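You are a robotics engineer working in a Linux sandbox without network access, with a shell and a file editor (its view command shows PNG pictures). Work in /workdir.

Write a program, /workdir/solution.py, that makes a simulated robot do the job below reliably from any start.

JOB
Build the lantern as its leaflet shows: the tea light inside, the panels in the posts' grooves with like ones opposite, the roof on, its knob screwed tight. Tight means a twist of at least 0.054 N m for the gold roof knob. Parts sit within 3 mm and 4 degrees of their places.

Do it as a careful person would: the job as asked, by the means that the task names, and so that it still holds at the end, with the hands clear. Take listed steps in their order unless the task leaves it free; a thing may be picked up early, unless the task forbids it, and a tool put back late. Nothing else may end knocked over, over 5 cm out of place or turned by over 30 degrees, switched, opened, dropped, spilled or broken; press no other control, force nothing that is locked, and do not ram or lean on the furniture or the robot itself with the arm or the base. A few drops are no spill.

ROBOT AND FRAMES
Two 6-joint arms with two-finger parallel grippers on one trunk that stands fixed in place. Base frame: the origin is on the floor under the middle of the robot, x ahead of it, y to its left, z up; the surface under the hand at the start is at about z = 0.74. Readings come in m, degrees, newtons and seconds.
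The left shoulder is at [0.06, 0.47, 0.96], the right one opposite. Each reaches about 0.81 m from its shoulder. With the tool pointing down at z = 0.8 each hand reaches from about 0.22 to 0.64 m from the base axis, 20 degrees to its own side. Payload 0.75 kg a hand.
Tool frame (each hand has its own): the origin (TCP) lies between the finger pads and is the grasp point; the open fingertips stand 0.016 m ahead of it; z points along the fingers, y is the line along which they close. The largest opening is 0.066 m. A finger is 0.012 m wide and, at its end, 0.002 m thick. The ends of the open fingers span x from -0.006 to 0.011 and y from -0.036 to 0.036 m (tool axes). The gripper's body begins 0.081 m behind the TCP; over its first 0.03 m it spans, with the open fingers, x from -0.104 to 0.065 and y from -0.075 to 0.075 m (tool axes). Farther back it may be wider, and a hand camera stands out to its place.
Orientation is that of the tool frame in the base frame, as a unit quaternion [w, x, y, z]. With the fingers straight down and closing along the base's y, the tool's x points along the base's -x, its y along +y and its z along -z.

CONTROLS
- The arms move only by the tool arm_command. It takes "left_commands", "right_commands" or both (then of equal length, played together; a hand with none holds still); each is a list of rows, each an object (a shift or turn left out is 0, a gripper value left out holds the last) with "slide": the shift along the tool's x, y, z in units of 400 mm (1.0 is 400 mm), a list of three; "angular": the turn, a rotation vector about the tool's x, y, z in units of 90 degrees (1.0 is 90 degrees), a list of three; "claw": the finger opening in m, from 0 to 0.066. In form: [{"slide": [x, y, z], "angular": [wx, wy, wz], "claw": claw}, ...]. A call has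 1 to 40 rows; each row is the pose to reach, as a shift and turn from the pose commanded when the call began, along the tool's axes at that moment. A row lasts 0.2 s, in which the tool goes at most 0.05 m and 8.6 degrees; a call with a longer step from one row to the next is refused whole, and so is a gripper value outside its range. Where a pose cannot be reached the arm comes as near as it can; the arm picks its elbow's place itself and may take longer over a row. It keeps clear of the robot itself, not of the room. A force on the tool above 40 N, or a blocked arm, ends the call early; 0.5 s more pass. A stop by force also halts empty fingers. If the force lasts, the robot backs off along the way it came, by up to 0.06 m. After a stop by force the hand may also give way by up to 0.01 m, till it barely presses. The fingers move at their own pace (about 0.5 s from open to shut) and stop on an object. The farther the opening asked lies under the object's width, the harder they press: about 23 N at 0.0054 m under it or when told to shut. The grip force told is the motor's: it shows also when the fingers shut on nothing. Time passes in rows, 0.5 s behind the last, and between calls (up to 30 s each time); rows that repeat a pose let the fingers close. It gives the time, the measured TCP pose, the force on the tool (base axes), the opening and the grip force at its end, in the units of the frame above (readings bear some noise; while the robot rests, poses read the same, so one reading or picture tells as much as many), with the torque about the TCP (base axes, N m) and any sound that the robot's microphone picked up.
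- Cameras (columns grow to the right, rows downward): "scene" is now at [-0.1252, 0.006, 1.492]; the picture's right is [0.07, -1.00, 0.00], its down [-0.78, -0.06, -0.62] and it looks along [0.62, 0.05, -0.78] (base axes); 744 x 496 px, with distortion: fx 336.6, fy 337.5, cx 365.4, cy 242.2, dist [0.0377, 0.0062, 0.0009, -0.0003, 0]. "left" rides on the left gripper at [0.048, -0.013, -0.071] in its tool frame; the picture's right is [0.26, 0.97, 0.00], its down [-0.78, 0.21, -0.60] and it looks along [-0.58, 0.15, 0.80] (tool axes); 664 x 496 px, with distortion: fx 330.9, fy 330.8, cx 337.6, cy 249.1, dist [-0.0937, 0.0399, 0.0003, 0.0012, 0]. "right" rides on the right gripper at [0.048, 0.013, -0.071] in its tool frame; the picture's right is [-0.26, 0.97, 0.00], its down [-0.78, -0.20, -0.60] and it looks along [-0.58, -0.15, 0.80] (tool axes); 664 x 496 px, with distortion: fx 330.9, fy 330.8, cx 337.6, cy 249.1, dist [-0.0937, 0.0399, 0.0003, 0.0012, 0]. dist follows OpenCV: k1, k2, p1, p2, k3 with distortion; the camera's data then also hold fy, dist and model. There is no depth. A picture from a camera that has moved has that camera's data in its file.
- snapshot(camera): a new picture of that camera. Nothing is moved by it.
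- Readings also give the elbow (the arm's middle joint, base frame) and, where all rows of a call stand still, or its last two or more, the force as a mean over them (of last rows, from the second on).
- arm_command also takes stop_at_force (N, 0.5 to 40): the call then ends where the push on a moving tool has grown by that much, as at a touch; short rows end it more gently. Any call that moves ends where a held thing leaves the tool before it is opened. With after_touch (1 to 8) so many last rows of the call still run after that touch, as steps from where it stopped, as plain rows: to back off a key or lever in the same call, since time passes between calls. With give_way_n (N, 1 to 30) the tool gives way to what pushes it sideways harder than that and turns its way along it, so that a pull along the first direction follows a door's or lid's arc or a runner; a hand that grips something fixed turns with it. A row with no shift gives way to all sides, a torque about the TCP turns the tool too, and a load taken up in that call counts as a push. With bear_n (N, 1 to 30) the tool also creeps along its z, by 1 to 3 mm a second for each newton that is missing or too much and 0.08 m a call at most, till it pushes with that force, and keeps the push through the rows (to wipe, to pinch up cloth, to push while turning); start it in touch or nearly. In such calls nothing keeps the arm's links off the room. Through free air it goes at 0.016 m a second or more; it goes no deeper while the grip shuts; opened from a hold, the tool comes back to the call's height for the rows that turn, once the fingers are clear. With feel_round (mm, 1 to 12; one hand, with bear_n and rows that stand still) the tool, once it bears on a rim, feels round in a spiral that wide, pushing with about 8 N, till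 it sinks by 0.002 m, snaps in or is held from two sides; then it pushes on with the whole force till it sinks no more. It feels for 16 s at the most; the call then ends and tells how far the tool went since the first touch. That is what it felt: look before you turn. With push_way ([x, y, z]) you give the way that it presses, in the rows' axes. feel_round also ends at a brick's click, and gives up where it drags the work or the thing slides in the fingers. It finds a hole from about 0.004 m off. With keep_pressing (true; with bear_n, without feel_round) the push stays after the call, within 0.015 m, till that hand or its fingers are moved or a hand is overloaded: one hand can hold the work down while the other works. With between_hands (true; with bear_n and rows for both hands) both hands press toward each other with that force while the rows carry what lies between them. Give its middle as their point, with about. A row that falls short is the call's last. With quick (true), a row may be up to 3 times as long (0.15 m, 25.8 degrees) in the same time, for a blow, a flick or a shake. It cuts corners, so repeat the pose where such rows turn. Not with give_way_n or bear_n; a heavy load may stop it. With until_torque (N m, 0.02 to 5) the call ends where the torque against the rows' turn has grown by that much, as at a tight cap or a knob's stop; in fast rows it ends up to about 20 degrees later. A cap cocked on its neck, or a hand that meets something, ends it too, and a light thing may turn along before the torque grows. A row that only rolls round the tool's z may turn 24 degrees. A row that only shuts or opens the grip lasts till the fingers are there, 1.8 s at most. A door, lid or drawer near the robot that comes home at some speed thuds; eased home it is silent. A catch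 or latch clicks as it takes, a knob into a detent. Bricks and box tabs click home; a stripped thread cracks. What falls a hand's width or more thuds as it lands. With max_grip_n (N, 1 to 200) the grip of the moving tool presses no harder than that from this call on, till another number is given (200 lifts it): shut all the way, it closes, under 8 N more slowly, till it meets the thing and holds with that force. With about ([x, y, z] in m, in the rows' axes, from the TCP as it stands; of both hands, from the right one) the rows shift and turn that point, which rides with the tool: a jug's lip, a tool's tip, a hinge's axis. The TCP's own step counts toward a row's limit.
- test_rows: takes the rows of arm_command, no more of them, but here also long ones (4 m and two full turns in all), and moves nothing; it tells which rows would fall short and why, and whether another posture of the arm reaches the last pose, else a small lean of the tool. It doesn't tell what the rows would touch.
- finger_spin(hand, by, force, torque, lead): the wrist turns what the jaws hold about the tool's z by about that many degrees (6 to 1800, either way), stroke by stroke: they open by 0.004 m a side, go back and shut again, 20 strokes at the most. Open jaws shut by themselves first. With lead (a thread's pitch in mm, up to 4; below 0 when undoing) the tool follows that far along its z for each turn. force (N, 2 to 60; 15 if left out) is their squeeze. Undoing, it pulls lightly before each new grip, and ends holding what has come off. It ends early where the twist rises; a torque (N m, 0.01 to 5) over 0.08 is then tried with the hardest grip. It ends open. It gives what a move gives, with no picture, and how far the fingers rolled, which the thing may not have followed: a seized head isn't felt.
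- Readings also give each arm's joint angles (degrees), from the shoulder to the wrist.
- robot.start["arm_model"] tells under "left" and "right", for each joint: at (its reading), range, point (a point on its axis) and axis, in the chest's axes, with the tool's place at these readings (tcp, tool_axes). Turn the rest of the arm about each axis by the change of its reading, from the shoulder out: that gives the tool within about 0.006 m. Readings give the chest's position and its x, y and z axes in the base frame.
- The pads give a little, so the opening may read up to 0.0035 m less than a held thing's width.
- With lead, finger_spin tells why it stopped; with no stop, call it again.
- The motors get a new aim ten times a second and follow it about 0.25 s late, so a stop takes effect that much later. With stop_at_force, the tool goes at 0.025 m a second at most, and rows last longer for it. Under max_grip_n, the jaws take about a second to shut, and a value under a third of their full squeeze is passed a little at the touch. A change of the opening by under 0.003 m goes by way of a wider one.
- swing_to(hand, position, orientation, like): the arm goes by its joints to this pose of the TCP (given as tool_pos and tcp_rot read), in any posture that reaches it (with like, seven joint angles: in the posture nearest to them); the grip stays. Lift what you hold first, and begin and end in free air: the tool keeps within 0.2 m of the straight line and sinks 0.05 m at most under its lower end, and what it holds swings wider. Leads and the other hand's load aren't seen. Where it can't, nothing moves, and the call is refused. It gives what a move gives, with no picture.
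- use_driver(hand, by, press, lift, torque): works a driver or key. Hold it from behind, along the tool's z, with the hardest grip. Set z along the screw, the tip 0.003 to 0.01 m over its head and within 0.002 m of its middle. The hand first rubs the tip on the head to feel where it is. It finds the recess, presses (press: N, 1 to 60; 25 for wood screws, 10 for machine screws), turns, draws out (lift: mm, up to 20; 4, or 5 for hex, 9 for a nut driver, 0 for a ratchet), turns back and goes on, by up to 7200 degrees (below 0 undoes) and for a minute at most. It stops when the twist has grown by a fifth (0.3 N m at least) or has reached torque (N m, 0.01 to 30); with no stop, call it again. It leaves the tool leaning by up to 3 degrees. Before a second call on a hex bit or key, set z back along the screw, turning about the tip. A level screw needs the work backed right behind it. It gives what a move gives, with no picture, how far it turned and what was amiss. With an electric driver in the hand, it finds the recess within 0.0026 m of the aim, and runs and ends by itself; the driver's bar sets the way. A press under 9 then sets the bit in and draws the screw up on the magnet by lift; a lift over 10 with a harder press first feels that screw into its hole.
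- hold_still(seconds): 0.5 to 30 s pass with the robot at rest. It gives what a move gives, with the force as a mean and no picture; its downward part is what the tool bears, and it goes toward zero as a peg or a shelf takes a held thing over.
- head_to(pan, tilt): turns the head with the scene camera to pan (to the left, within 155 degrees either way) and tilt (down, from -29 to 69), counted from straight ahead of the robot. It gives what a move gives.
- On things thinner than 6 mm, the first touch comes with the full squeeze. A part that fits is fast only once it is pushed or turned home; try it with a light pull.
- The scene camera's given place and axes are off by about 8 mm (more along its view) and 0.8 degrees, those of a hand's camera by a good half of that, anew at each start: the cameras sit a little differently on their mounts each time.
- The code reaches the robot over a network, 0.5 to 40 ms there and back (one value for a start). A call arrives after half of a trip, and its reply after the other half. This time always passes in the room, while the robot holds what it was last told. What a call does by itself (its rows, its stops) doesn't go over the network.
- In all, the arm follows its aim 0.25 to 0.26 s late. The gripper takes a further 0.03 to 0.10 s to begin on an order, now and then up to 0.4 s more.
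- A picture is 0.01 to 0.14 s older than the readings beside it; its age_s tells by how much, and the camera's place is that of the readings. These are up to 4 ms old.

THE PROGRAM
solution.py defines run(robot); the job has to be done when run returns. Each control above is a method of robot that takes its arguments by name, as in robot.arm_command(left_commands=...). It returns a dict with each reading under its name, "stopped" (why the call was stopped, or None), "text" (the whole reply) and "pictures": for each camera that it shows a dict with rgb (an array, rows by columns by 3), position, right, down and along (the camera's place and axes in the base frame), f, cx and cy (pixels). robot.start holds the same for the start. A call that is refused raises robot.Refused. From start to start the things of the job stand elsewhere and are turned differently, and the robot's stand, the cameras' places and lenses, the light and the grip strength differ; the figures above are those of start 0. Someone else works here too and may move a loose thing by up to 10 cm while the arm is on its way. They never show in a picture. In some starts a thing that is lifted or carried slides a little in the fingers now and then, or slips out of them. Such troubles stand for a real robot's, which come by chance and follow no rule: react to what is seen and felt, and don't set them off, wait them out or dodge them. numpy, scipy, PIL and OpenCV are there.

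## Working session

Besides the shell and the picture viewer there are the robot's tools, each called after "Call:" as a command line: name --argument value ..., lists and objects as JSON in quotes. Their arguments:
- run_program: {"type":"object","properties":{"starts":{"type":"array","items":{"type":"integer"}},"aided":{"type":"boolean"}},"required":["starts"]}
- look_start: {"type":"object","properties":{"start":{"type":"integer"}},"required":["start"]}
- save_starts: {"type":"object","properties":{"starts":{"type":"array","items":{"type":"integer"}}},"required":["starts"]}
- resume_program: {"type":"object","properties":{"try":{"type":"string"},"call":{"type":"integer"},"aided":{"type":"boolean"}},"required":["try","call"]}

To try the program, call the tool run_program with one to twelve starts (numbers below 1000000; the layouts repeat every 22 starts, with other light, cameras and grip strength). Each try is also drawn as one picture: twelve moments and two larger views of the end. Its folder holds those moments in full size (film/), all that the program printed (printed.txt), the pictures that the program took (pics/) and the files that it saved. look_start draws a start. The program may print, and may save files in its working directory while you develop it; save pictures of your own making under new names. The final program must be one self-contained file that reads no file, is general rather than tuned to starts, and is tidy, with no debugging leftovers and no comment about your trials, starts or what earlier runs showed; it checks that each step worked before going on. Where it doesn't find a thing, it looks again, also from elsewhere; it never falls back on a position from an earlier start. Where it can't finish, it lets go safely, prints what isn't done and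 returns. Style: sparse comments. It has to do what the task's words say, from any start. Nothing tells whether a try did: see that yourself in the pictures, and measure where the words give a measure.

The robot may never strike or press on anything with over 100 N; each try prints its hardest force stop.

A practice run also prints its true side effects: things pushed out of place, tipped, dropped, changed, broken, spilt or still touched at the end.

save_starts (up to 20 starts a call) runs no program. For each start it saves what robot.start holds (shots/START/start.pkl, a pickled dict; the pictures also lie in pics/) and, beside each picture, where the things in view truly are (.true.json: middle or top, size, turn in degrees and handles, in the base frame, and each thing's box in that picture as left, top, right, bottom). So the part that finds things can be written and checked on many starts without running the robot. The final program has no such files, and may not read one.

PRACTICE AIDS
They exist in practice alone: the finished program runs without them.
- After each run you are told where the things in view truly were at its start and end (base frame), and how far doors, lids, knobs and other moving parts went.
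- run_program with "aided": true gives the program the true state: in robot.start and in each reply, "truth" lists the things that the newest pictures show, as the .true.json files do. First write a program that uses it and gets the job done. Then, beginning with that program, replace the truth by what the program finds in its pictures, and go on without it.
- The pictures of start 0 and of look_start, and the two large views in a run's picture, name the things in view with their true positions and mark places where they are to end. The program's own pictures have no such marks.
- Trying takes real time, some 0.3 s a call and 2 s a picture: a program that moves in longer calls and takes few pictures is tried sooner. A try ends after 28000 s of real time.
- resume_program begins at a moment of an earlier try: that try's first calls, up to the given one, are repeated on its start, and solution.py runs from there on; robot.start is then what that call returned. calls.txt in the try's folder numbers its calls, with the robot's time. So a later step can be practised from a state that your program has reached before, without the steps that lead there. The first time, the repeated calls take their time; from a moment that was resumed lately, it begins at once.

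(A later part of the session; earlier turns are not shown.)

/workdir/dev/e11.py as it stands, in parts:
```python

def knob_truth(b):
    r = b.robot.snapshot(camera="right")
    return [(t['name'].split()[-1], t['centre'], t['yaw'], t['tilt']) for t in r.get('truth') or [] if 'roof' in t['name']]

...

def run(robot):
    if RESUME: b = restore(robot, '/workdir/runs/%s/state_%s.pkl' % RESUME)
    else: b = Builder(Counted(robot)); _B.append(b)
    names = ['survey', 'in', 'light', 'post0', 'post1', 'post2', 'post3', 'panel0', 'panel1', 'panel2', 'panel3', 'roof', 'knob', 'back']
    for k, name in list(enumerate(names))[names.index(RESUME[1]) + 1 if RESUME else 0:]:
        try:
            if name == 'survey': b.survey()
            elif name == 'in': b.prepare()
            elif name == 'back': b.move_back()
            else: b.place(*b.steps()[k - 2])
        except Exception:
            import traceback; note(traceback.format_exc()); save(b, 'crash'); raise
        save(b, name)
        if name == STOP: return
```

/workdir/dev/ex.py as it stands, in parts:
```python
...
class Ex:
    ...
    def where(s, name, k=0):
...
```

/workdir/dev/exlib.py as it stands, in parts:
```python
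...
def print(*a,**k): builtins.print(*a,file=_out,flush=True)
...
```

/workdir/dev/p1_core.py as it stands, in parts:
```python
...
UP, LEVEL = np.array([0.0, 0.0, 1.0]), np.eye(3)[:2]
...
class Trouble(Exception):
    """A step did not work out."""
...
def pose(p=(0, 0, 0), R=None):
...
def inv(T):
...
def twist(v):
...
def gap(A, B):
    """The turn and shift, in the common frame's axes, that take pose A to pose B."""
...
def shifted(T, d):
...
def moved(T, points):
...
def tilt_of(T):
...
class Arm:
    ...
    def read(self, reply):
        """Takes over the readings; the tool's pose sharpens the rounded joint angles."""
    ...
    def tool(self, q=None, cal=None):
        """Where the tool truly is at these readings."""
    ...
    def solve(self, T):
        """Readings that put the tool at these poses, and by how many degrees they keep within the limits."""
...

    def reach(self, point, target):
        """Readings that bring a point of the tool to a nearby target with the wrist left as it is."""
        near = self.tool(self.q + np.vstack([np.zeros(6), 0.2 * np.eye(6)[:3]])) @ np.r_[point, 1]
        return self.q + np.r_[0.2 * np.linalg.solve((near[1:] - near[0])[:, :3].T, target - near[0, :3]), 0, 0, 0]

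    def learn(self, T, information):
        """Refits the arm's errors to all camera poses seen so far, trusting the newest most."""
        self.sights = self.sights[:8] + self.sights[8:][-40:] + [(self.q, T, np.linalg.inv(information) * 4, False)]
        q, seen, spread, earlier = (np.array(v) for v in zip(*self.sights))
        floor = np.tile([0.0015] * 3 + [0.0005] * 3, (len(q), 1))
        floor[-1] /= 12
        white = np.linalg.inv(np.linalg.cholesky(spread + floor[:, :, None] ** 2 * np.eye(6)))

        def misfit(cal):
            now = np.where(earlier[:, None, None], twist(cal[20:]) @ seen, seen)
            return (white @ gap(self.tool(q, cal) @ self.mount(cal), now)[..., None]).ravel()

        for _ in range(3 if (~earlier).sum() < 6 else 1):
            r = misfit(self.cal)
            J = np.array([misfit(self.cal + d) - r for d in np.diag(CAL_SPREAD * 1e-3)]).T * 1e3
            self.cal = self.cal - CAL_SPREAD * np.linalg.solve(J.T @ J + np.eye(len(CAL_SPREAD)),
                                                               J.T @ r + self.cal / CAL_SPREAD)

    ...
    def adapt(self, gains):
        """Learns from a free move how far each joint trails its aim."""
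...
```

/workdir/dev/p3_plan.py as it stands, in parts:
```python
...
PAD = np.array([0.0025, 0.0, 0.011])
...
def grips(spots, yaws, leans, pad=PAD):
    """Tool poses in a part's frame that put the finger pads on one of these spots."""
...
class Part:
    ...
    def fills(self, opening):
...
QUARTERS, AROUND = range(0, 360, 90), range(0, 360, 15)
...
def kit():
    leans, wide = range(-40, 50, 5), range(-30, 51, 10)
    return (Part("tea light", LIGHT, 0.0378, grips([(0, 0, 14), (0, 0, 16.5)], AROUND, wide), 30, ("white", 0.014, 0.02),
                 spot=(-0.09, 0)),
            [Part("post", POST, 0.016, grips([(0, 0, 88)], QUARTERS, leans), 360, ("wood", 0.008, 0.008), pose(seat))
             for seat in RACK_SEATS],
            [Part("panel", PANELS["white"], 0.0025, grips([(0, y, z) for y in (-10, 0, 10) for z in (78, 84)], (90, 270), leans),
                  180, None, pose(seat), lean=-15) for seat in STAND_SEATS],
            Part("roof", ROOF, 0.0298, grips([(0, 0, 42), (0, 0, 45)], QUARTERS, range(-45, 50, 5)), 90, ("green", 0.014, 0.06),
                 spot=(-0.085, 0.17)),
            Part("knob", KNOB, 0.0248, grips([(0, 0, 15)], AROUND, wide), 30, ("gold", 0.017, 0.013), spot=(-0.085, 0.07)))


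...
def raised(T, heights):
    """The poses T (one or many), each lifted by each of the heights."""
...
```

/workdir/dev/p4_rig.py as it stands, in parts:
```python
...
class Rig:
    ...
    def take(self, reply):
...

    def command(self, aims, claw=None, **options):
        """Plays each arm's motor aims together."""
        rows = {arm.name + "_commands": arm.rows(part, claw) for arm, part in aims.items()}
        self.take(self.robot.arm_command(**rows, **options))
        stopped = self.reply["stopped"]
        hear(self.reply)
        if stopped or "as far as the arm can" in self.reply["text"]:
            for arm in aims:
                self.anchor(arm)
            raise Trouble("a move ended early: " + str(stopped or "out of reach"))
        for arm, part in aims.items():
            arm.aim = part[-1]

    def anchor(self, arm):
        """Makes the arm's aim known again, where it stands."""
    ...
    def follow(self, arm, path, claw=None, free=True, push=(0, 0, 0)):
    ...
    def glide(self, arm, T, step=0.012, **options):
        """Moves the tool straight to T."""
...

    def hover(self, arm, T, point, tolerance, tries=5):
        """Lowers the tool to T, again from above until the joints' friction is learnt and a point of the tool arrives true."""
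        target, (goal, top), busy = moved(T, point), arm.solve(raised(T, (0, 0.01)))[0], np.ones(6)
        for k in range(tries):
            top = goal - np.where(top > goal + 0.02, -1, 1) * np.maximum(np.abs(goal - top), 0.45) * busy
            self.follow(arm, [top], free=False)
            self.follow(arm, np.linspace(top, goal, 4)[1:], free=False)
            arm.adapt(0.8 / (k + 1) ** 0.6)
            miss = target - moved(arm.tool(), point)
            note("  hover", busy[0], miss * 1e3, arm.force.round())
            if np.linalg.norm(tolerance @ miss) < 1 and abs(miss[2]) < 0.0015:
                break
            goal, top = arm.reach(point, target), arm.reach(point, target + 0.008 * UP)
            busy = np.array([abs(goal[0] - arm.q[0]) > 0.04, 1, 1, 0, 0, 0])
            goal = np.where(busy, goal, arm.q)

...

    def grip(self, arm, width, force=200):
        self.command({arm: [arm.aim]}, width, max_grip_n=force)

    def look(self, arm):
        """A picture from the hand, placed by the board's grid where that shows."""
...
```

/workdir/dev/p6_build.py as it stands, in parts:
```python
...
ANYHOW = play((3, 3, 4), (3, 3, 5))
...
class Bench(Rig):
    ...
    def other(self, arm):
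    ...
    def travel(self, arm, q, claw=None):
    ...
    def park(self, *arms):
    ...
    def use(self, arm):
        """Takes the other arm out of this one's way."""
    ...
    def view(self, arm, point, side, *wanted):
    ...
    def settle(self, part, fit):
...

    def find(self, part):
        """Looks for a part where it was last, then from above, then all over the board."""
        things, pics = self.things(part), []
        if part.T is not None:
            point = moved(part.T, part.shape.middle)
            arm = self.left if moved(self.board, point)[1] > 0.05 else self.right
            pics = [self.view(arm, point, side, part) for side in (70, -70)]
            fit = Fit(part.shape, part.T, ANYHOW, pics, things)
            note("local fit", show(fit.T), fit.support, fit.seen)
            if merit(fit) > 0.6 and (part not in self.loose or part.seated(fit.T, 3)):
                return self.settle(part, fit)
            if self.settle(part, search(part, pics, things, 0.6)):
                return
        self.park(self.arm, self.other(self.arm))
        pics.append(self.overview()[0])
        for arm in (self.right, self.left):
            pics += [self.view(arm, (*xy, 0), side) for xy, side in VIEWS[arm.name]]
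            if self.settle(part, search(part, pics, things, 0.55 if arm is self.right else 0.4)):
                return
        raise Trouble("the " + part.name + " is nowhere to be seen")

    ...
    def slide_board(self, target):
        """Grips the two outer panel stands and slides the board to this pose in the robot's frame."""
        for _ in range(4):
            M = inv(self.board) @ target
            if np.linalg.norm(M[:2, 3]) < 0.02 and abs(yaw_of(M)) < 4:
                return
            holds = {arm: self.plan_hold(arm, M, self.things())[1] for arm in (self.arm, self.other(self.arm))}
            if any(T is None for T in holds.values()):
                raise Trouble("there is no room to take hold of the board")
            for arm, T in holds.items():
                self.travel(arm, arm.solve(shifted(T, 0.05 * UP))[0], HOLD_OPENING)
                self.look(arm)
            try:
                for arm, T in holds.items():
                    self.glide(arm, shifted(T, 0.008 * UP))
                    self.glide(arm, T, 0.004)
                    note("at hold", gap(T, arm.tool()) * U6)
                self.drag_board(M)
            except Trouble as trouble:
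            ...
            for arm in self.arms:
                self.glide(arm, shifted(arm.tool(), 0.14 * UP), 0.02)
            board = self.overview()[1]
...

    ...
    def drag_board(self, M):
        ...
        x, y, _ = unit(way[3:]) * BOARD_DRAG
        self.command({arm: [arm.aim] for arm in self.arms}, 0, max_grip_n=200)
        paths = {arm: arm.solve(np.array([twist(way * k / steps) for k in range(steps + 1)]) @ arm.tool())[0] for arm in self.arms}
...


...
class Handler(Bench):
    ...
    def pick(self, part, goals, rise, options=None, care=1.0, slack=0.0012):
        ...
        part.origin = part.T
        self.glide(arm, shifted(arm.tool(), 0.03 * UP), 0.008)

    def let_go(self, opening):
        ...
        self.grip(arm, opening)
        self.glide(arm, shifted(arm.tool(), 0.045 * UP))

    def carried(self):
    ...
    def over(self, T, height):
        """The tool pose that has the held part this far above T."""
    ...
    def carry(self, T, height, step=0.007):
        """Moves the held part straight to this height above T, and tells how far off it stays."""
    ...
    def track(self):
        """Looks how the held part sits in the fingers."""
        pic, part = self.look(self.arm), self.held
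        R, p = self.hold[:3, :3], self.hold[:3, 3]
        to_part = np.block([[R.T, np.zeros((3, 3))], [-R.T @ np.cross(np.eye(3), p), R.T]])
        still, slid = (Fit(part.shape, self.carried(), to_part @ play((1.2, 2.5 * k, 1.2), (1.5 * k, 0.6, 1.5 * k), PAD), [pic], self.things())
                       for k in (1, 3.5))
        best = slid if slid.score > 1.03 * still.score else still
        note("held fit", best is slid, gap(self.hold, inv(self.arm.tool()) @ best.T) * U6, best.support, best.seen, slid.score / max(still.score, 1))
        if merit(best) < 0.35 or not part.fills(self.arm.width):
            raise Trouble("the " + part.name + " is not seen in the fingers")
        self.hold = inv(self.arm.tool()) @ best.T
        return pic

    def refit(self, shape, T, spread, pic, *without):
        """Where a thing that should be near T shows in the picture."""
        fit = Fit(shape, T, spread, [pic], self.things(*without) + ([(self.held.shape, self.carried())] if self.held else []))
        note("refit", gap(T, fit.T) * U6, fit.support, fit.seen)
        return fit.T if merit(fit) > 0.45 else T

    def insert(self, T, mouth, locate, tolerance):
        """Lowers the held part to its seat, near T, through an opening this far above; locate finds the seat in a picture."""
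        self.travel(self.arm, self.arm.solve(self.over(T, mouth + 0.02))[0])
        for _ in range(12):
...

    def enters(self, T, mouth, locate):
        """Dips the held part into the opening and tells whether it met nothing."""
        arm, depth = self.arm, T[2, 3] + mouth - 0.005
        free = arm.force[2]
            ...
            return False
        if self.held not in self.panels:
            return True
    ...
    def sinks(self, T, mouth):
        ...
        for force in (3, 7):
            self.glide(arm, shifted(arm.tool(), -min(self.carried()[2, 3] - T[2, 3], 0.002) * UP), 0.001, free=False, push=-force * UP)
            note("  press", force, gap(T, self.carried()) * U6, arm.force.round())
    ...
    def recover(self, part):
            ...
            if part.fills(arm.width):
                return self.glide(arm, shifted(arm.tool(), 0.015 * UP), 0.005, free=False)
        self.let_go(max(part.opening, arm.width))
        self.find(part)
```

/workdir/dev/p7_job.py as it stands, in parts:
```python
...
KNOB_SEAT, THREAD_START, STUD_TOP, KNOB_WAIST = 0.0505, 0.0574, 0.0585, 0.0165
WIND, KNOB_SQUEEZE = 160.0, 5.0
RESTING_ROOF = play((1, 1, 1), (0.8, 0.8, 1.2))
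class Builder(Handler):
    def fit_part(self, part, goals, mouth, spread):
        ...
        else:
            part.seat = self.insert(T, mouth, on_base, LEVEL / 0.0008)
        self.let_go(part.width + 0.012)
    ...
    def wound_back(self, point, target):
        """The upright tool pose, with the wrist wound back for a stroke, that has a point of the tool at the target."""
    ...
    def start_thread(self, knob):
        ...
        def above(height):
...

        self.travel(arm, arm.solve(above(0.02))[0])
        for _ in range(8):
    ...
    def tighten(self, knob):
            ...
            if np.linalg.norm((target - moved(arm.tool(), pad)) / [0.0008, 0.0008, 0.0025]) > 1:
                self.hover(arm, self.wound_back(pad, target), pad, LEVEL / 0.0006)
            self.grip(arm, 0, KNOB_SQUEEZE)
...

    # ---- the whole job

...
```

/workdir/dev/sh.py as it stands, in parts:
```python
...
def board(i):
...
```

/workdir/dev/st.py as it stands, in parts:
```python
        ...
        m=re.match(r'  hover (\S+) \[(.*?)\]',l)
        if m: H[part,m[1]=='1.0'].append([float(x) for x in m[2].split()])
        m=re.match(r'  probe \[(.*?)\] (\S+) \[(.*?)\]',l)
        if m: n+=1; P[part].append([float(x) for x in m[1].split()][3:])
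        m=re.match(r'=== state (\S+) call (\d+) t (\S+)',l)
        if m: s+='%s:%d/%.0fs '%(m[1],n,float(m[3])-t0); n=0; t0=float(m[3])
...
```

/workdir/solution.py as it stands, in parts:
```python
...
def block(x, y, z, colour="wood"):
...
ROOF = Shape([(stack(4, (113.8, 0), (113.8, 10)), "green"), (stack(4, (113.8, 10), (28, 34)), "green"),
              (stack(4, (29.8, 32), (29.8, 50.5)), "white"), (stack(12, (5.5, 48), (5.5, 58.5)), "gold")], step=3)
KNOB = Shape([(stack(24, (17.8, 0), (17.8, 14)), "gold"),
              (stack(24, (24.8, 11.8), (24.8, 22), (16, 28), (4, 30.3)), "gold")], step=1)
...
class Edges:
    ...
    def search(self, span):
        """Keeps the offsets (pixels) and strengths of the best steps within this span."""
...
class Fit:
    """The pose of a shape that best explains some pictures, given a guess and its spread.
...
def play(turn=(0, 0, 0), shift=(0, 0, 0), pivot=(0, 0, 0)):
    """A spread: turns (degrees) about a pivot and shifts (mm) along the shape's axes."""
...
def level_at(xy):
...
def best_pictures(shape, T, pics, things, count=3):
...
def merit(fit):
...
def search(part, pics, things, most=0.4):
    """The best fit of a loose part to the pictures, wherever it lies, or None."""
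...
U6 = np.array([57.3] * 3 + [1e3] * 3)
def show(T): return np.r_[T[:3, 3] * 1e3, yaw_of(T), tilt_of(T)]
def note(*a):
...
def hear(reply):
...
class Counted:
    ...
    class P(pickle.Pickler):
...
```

```bash
cd /workdir/dev; grep -v "^left_\|^chest\|^head\|^right_e" ../runs/031_start0/out.txt | cut -c1-260
```

```text
arrive q-ref [-0.05  0.31  0.03  0.01  0.15 -0.31] mm [-0.3  -0.6  -2.59] t 4.6
sag [0.   1.32 0.28 0.   0.   0.  ] band [0.19 1.16 0.45 0.25 0.28 0.33]
before centre - ref [ 0.07  0.24 -0.05 -0.1   0.12  0.05] half band [ 0.21  1.2   0.19 -0.01  0.37  0.24]
swing to aim q-ref [-0.18 -0.93 -0.07 -0.    0.13 -0.21] mm [ 0.22 -1.48  7.62] t 10.7
time_s: 10.7
right_tool_pos: [0.4502, -0.2515, 0.9876]
right_tcp_rot: [0.007, 0.0, 1.0, 0.004]
right_ft_force: [-2.7, -1.6, 0.0]
right_ft_torque: [0.01, -0.17, 0.0]
right_gripper_width: 0.0659
right_grip_force: 0.0
right_joint angles: [29.3, 17.5, 0.0, 80.3, 0.0, 81.3, 29.2]
zero row q-ref [-0.18 -0.92 -0.06 -0.    0.12 -0.21] mm [ 0.22 -1.48  7.52] t 11.4
after swing A centre - ref [-0.15 -0.17  0.19  0.09  0.07 -0.23] half band [0.16 1.25 0.23 0.1  0.35 0.41]
swing to q q-ref [-0.17  0.26  0.11  0.04  0.04 -0.1 ] mm [ 0.11 -1.29 -2.6 ] t 16.9
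zero row q-ref [-0.17  0.29  0.12  0.04  0.03 -0.1 ] mm [ 0.11 -1.29 -2.89] t 17.6
after swing q centre - ref [0.04 1.33 0.2  0.05 0.25 0.05] half band [ 0.29  1.14  0.5  -0.04  0.16  0.51]
back centre - ref [-0.   -0.13  0.23  0.01 -0.06  0.01] half band [0.07 0.92 0.63 0.23 0.25 0.31]
spin q-ref [ 0.12 -0.89  0.12 -0.08 -0.37  0.21] mm [0.01 0.77 6.31] t 32.4
time_s: 32.4
right_tool_pos: [0.45, -0.2492, 0.9863]
right_tcp_rot: [0.009, 0.001, 1.0, 0.004]
right_ft_force: [-1.2, -0.7, 0.5]
right_mean force: [-0.45, -0.42, 0.74]
right_ft_torque: [0.06, -0.06, 0.01]
right_gripper_width: 0.0001
right_grip_force: 11.2
right_joint angles: [29.5, 17.5, 0.0, 80.5, -0.1, 80.8, 29.6]
fingers rolled: 0.0
strokes: 0
stopped: the jaws are shut, and hold nothing
after spin centre - ref [-0.   -0.08  0.18  0.17  0.03 -0.42] half band [0.24 1.19 0.22 0.18 0.38 0.39]
stop q-ref [-0.12 -1.09  0.31  0.02 -0.   -0.65] mm [-1.1  -1.6   6.92] t 37.8
time_s: 37.8
right_tool_pos: [0.4489, -0.2516, 0.9869]
right_tcp_rot: [0.006, -0.003, 1.0, 0.004]
right_ft_force: [-5.3, -3.2, -2.7]
right_ft_torque: [0.03, -0.1, -0.02]
right_gripper_width: 0.0001
right_grip_force: 11.0
right_joint angles: [29.3, 17.3, 0.0, 80.7, 0.0, 81.2, 29.0]
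right joints allow a turn about the tool's z of: [140.0, -200.0]
stopped in row 2 (right hand): the force on the tool changed by as much as was asked; the commanded pose now lies on the row's line, as far along as the tool got
after stop (centre-sag-q) centre - ref [ 0.24 -0.67 -1.05 -0.03  0.99  0.64] half band [0.17 1.13 0.42 0.21 0.29 0.22]
```

```bash
cd /workdir/dev; grep -il "crack" ../runs/030*/out.txt; grep -h HEAR ../runs/030*/out.txt | sed 's/HEAR [0-9.]*//' | cut -c1-120 | sort | uniq -c | sort -rn | head; python3 - <<'EOF'
def rep(a,b):
    global s
    assert s.count(a)>=1,a
    s=s.replace(a,b)
def between(a,b): return s[s.index(a):s.index(b)]
s=open('p1_core.py').read()
rep(between('    def reach(self, point, target):','    def learn(self, T, information):'),'')
open('p1_core.py','w').write(s)

s=open('p3_plan.py').read()
rep("for y in (-10, 0, 10) for z in (78, 84)]","for y in (-10, 0, 10) for z in (68, 76)]")
rep("grips([(0, 0, 88)], QUARTERS","grips([(0, 0, 84)], QUARTERS")
open('p3_plan.py','w').write(s)

s=open('p4_rig.py').read()
rep(between('    def hover(self','    def grip(self'),'''    def hover(self, arm, T, point, tolerance, tries=6):
        """Lowers the tool to T, again from above until the joints' friction is learnt and a point of the tool arrives true."""
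        goal, top = arm.solve(raised(T, (0, 0.01)))[0]
        top = goal + np.where(top > goal + 0.02, 1, -1) * np.maximum(np.abs(goal - top), 0.45)
        for k in range(tries):
            self.follow(arm, [top], free=False)
            self.follow(arm, np.linspace(top, goal, 4)[1:], free=False)
            arm.adapt(0.8 / (k + 1) ** 0.6)
            miss = moved(T, point) - moved(arm.tool(), point)
            note("  hover", k, miss * 1e3, arm.force.round())
            if np.linalg.norm(tolerance @ miss) < 1 + 0.1 * k and abs(miss[2]) < 0.0015:
                break

    def lift(self, arm, height, step=0.012, **options):
        self.glide(arm, shifted(arm.tool(), height * UP), step, **options)

    def wiggle(self, arm):
        """Circles the hand by a millimetre or two with waist and wrist, so that the push stays as it is."""
        a = np.arange(1, 21) * math.pi / 4
        size = np.sin(a / 5) ** 0.5
        self.command({arm: arm.aim + np.outer(size * np.sin(a), (0.45, 0, 0, 0, 0, 0)) + np.outer(size * np.cos(a), (0, 0, 0, 0, 0.75, 0))})

    def roll(self, arm, angle, step=23.5):
        """Turns the last joint alone, to this reading."""
        n = max(1, math.ceil(abs(angle - arm.aim[5]) / step))
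        self.command({arm: np.linspace(arm.aim, np.r_[arm.aim[:5], angle], n + 1)[1:]})

''')
rep("size = np.sin(a / 5) ** 0.5","size = np.abs(np.sin(a / 5)) ** 0.5")
rep('''    def grip(self, arm, width, force=200):
        self.command({arm: [arm.aim]}, width, max_grip_n=force)
''','''    def grip(self, arm, width):
        self.command({arm: [arm.aim]}, min(width, 0.066))
''')
rep('''    def command(self, aims, claw=None, **options):''','''    def command(self, aims, claw=None):''')
rep("self.robot.arm_command(**rows, **options)","self.robot.arm_command(**rows)")
open('p4_rig.py','w').write(s)

s=open('p6_build.py').read()
rep(", 0, max_grip_n=200)",", 0)")
rep("self.glide(arm, shifted(arm.tool(), 0.14 * UP), 0.02)","self.lift(arm, 0.14, 0.02)")
rep('''        self.glide(arm, shifted(arm.tool(), 0.03 * UP), 0.008)
''','''        self.lift(arm, 0.03, 0.008)
        self.track()
''')
rep("self.glide(arm, shifted(arm.tool(), 0.045 * UP))","self.lift(arm, 0.045)")
rep("self.glide(arm, shifted(arm.tool(), -min(self.carried()[2, 3] - T[2, 3], 0.002) * UP), 0.001, free=False, push=-force * UP)","self.lift(arm, max(T[2, 3] - self.carried()[2, 3], -0.002), 0.001, free=False, push=-force * UP)")
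rep(between('        R, p = self.hold[:3, :3]','    def refit(self'),'''        R, p = self.hold[:3, :3], self.hold[:3, 3]
        to_part = np.block([[R.T, np.zeros((3, 3))], [-R.T @ np.cross(np.eye(3), p), R.T]])
        best = None
        for k in (1, 3.5, 7):
            fit = Fit(part.shape, self.carried(), to_part @ play((1.2, 2.5 * k, 1.2), (1.5 * k, 0.6, 1.5 * k), PAD), [pic], self.things())
            if best is None or fit.score > 1.03 * best.score and fit.support > best.support:
                best, used = fit, k
            elif best.support > 0.62:
                break
        note("held fit", used, gap(self.hold, inv(self.arm.tool()) @ best.T) * U6, best.support, best.seen)
        if merit(best) < 0.35 or not part.fills(self.arm.width):
            raise Trouble("the " + part.name + " is not seen in the fingers")
        self.hold = inv(self.arm.tool()) @ best.T
        return pic

''')
rep("self.over(T, mouth + 0.02))[0])","self.over(T, mouth + 0.028))[0])")
rep(between('        arm, depth = self.arm, T[2, 3]','        if self.held not in self.panels:'),'''        arm, free = self.arm, self.arm.force[2]
        short = self.carry(T, mouth - 0.005, 0.003)[2]
        note("  probe", gap(shifted(T, (mouth - 0.005) * UP), self.carried()) * U6, free, arm.force.round())
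        if short > 0.002 and self.held in self.posts:
            self.wiggle(arm)
            short = self.carried()[2, 3] - T[2, 3] - mouth + 0.005
            note("  wiggled", gap(shifted(T, (mouth - 0.005) * UP), self.carried()) * U6, arm.force.round())
        if short > (0.0012 if arm.force[2] > free + 3.5 else 0.0028):
            return False
''')
rep(between('    def find(self, part):','        self.park(self.arm, self.other(self.arm))'),'''    def find(self, part):
        """Looks for a part where it was last, where it was to go and where it came from, then all over the board."""
        things, pics, seen = self.things(part), [], []
        guesses = [T for T in (part.T, part.goal, part.origin) if T is not None]
        for guess in guesses:
            point = moved(guess, part.shape.middle)
            if all(np.linalg.norm((point - other)[:2]) > 0.05 for other in seen):
                arm = self.left if moved(self.board, point)[1] > 0.05 else self.right
                pics += [self.view(arm, point, side, part) for side in (70, -70)]
                seen.append(point)
            fits = [Fit(part.shape, T, ANYHOW, best_pictures(part.shape, T, pics, things, 2), things) for T in guesses]
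            for fit in fits:
                note("local fit", show(fit.T), fit.support, fit.seen)
            fit = max(fits, key=merit)
            fit = search(part, pics, things, max(merit(fit) - 0.1, 0.6)) or fit
            if merit(fit) > 0.6:
                return self.settle(part, fit)
''')
rep('''                return self.glide(arm, shifted(arm.tool(), 0.015 * UP), 0.005, free=False)
''','''                return self.lift(arm, 0.015, 0.005, free=False)
            part.T, self.held = self.carried(), None
            part.T[2, 3] = level_at(part.T[:2, 3])
''')
open('p6_build.py','w').write(s)

s=open('p7_job.py').read()
rep("mouth + 0.02)","mouth + 0.028)")
rep("LEVEL / 0.0008)","LEVEL / 0.0006)")
rep("WIND, KNOB_SQUEEZE = 160.0, 5.0","WIND, PITCH, TWIST = 120.0, 1.0, 0.12")
rep(between('        self.travel(arm, arm.solve(above(0.02))[0])','    # ---- the whole job'),'''        self.travel(arm, arm.solve(above(0.025))[0])
        for _ in range(8):
            for _ in range(2):
                roof.T = self.refit(ROOF, roof.T, RESTING_ROOF, self.track(), roof)
                if np.linalg.norm((above(0.006) - arm.tool())[:3, 3] / [0.0006, 0.0006, 0.002]) > 1:
                    self.hover(arm, above(0.006), self.hold[:3, 3], LEVEL / 0.0005)
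            note("knob hold", self.hold[:3, 3] * 1e3, tilt_of(self.hold))
            self.glide(arm, above(-0.003), 0.003, free=False)
            note("  on stud", moved(inv(roof.T), self.carried()[:3, 3]) * 1e3, arm.force.round())
            self.roll(arm, WIND)
            note("  turned", moved(inv(roof.T), self.carried()[:3, 3]) * 1e3, arm.force.round(), arm.torque)
            self.lift(arm, 0.004, 0.002, free=False)
            pulled = self.refit(ROOF, shifted(roof.T, 0.002 * UP), play((1, 1, 1), (0.8, 0.8, 2.5)), self.track(), roof)
            height = moved(inv(pulled), self.carried()[:3, 3])[2]
            note("  pulled", moved(inv(roof.T), self.carried()[:3, 3]) * 1e3, height * 1e3, arm.force.round())
            if height < STUD_TOP - 0.0007:
                self.lift(arm, roof.T[2, 3] - pulled[2, 3] - 0.001, 0.002, free=False)
                self.follow(arm, [arm.q], free=False)
                knob.T, self.held = roof.T @ pose(height * UP), None
                return
            self.lift(arm, 0.008, 0.004, free=False)
            self.roll(arm, -WIND)
        raise Trouble("the knob's thread does not take")

    def tighten(self, knob):
        """Spins the knob down, centring on it anew every two turns, until it lies on the roof and resists the twist."""
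        arm, roof, pad, tight = self.right, self.roof, PAD * UP, False
        if np.linalg.norm(moved(arm.tool(), pad) - knob.T[:3, 3]) > 0.025:
            self.travel(self.use(arm), arm.solve(self.wound_back(pad, moved(knob.T, 0.05 * UP)))[0], knob.opening)
        for _ in range(10):
            self.grip(arm, knob.opening)
            self.roll(arm, -WIND)
            pic = self.look(arm)
            height = moved(inv(roof.T), knob.T[:3, 3])[2]
            roof.T = self.refit(ROOF, roof.T, RESTING_ROOF, pic, roof)
            knob.T = self.refit(KNOB, roof.T @ pose(height * UP), play((0, 0, 0), (0.5, 0.5, 2)), pic, knob)
            height, target = moved(inv(roof.T), knob.T[:3, 3])[2], moved(knob.T, KNOB_WAIST * UP)
            note("stroke", height * 1e3, (target - moved(arm.tool(), pad)) * 1e3, arm.torque)
            if tight and height < KNOB_SEAT + 0.001:
                knob.seat = roof.T @ pose(KNOB_SEAT * UP)
                return self.lift(arm, 0.05)
            if np.linalg.norm((target - moved(arm.tool(), pad)) / [0.0008, 0.0008, 0.0025]) > 1:
                self.hover(arm, self.wound_back(pad, target), pad, LEVEL / 0.0006)
            self.follow(arm, [arm.q], free=False)
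            self.take(self.robot.finger_spin(hand=arm.name, by=720, force=10, torque=TWIST, lead=PITCH))
            hear(self.reply)
            note("  spun", (target - moved(arm.tool(), pad)) * 1e3, arm.q[5], arm.width * 1e3)
            tight = "torque asked for" in self.reply["text"]
            self.anchor(arm)
        raise Trouble("the knob does not come down tight")

''')
open('p7_job.py','w').write(s)
s=open('e11.py').read()
rep(between('def knob_truth','def run(robot)'),'')
open('e11.py','w').write(s)
s=open('st.py').read()
rep("H[part,m[1]=='1.0']","H[part,m[1]=='0']")
rep("        m=re.match(r'=== state","        m=re.match(r'  wiggled \\[(.*?)\\]',l)\n        if m: P['wiggle'].append([float(x) for x in m[1].split()][3:])\n        m=re.match(r'=== state")
open('st.py','w').write(s)
EOF
cat > und.py <<'EOF'
import ast,builtins,symtable
src=open('/workdir/solution.py').read()
g={}; exec(compile(src,'s','exec'),g)
def walk(t):
    for s in t.get_symbols():
        if s.is_global() and s.is_referenced() and s.get_name() not in g and not hasattr(builtins,s.get_name()) and t.get_name()!='top' and s.get_name()!='globals_new': print('undefined',s.get_name(),t.get_name())
    for c in t.get_children(): walk(c)
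walk(symtable.symtable(src,'s','exec'))
import re
meths=set(re.findall(r'def (\w+)',src))|set(re.findall(r'self\.(\w+)(?:, self\.\w+)* =',src))|set(re.findall(r'self\.(\w+),',src))
print('unknown attrs',set(re.findall(r'self\.(\w+)\(',src))-meths)
EOF
./rs.sh - -; python3 und.py
```

```text
      2    stopped in row 12 (right hand): the held thing left the tool; the commanded pose is now the measured one ['stopped in
      1    stopped in row 4 (right hand): the held thing left the tool; the commanded pose is now the measured one ['stopped in 
unknown attrs set()
```

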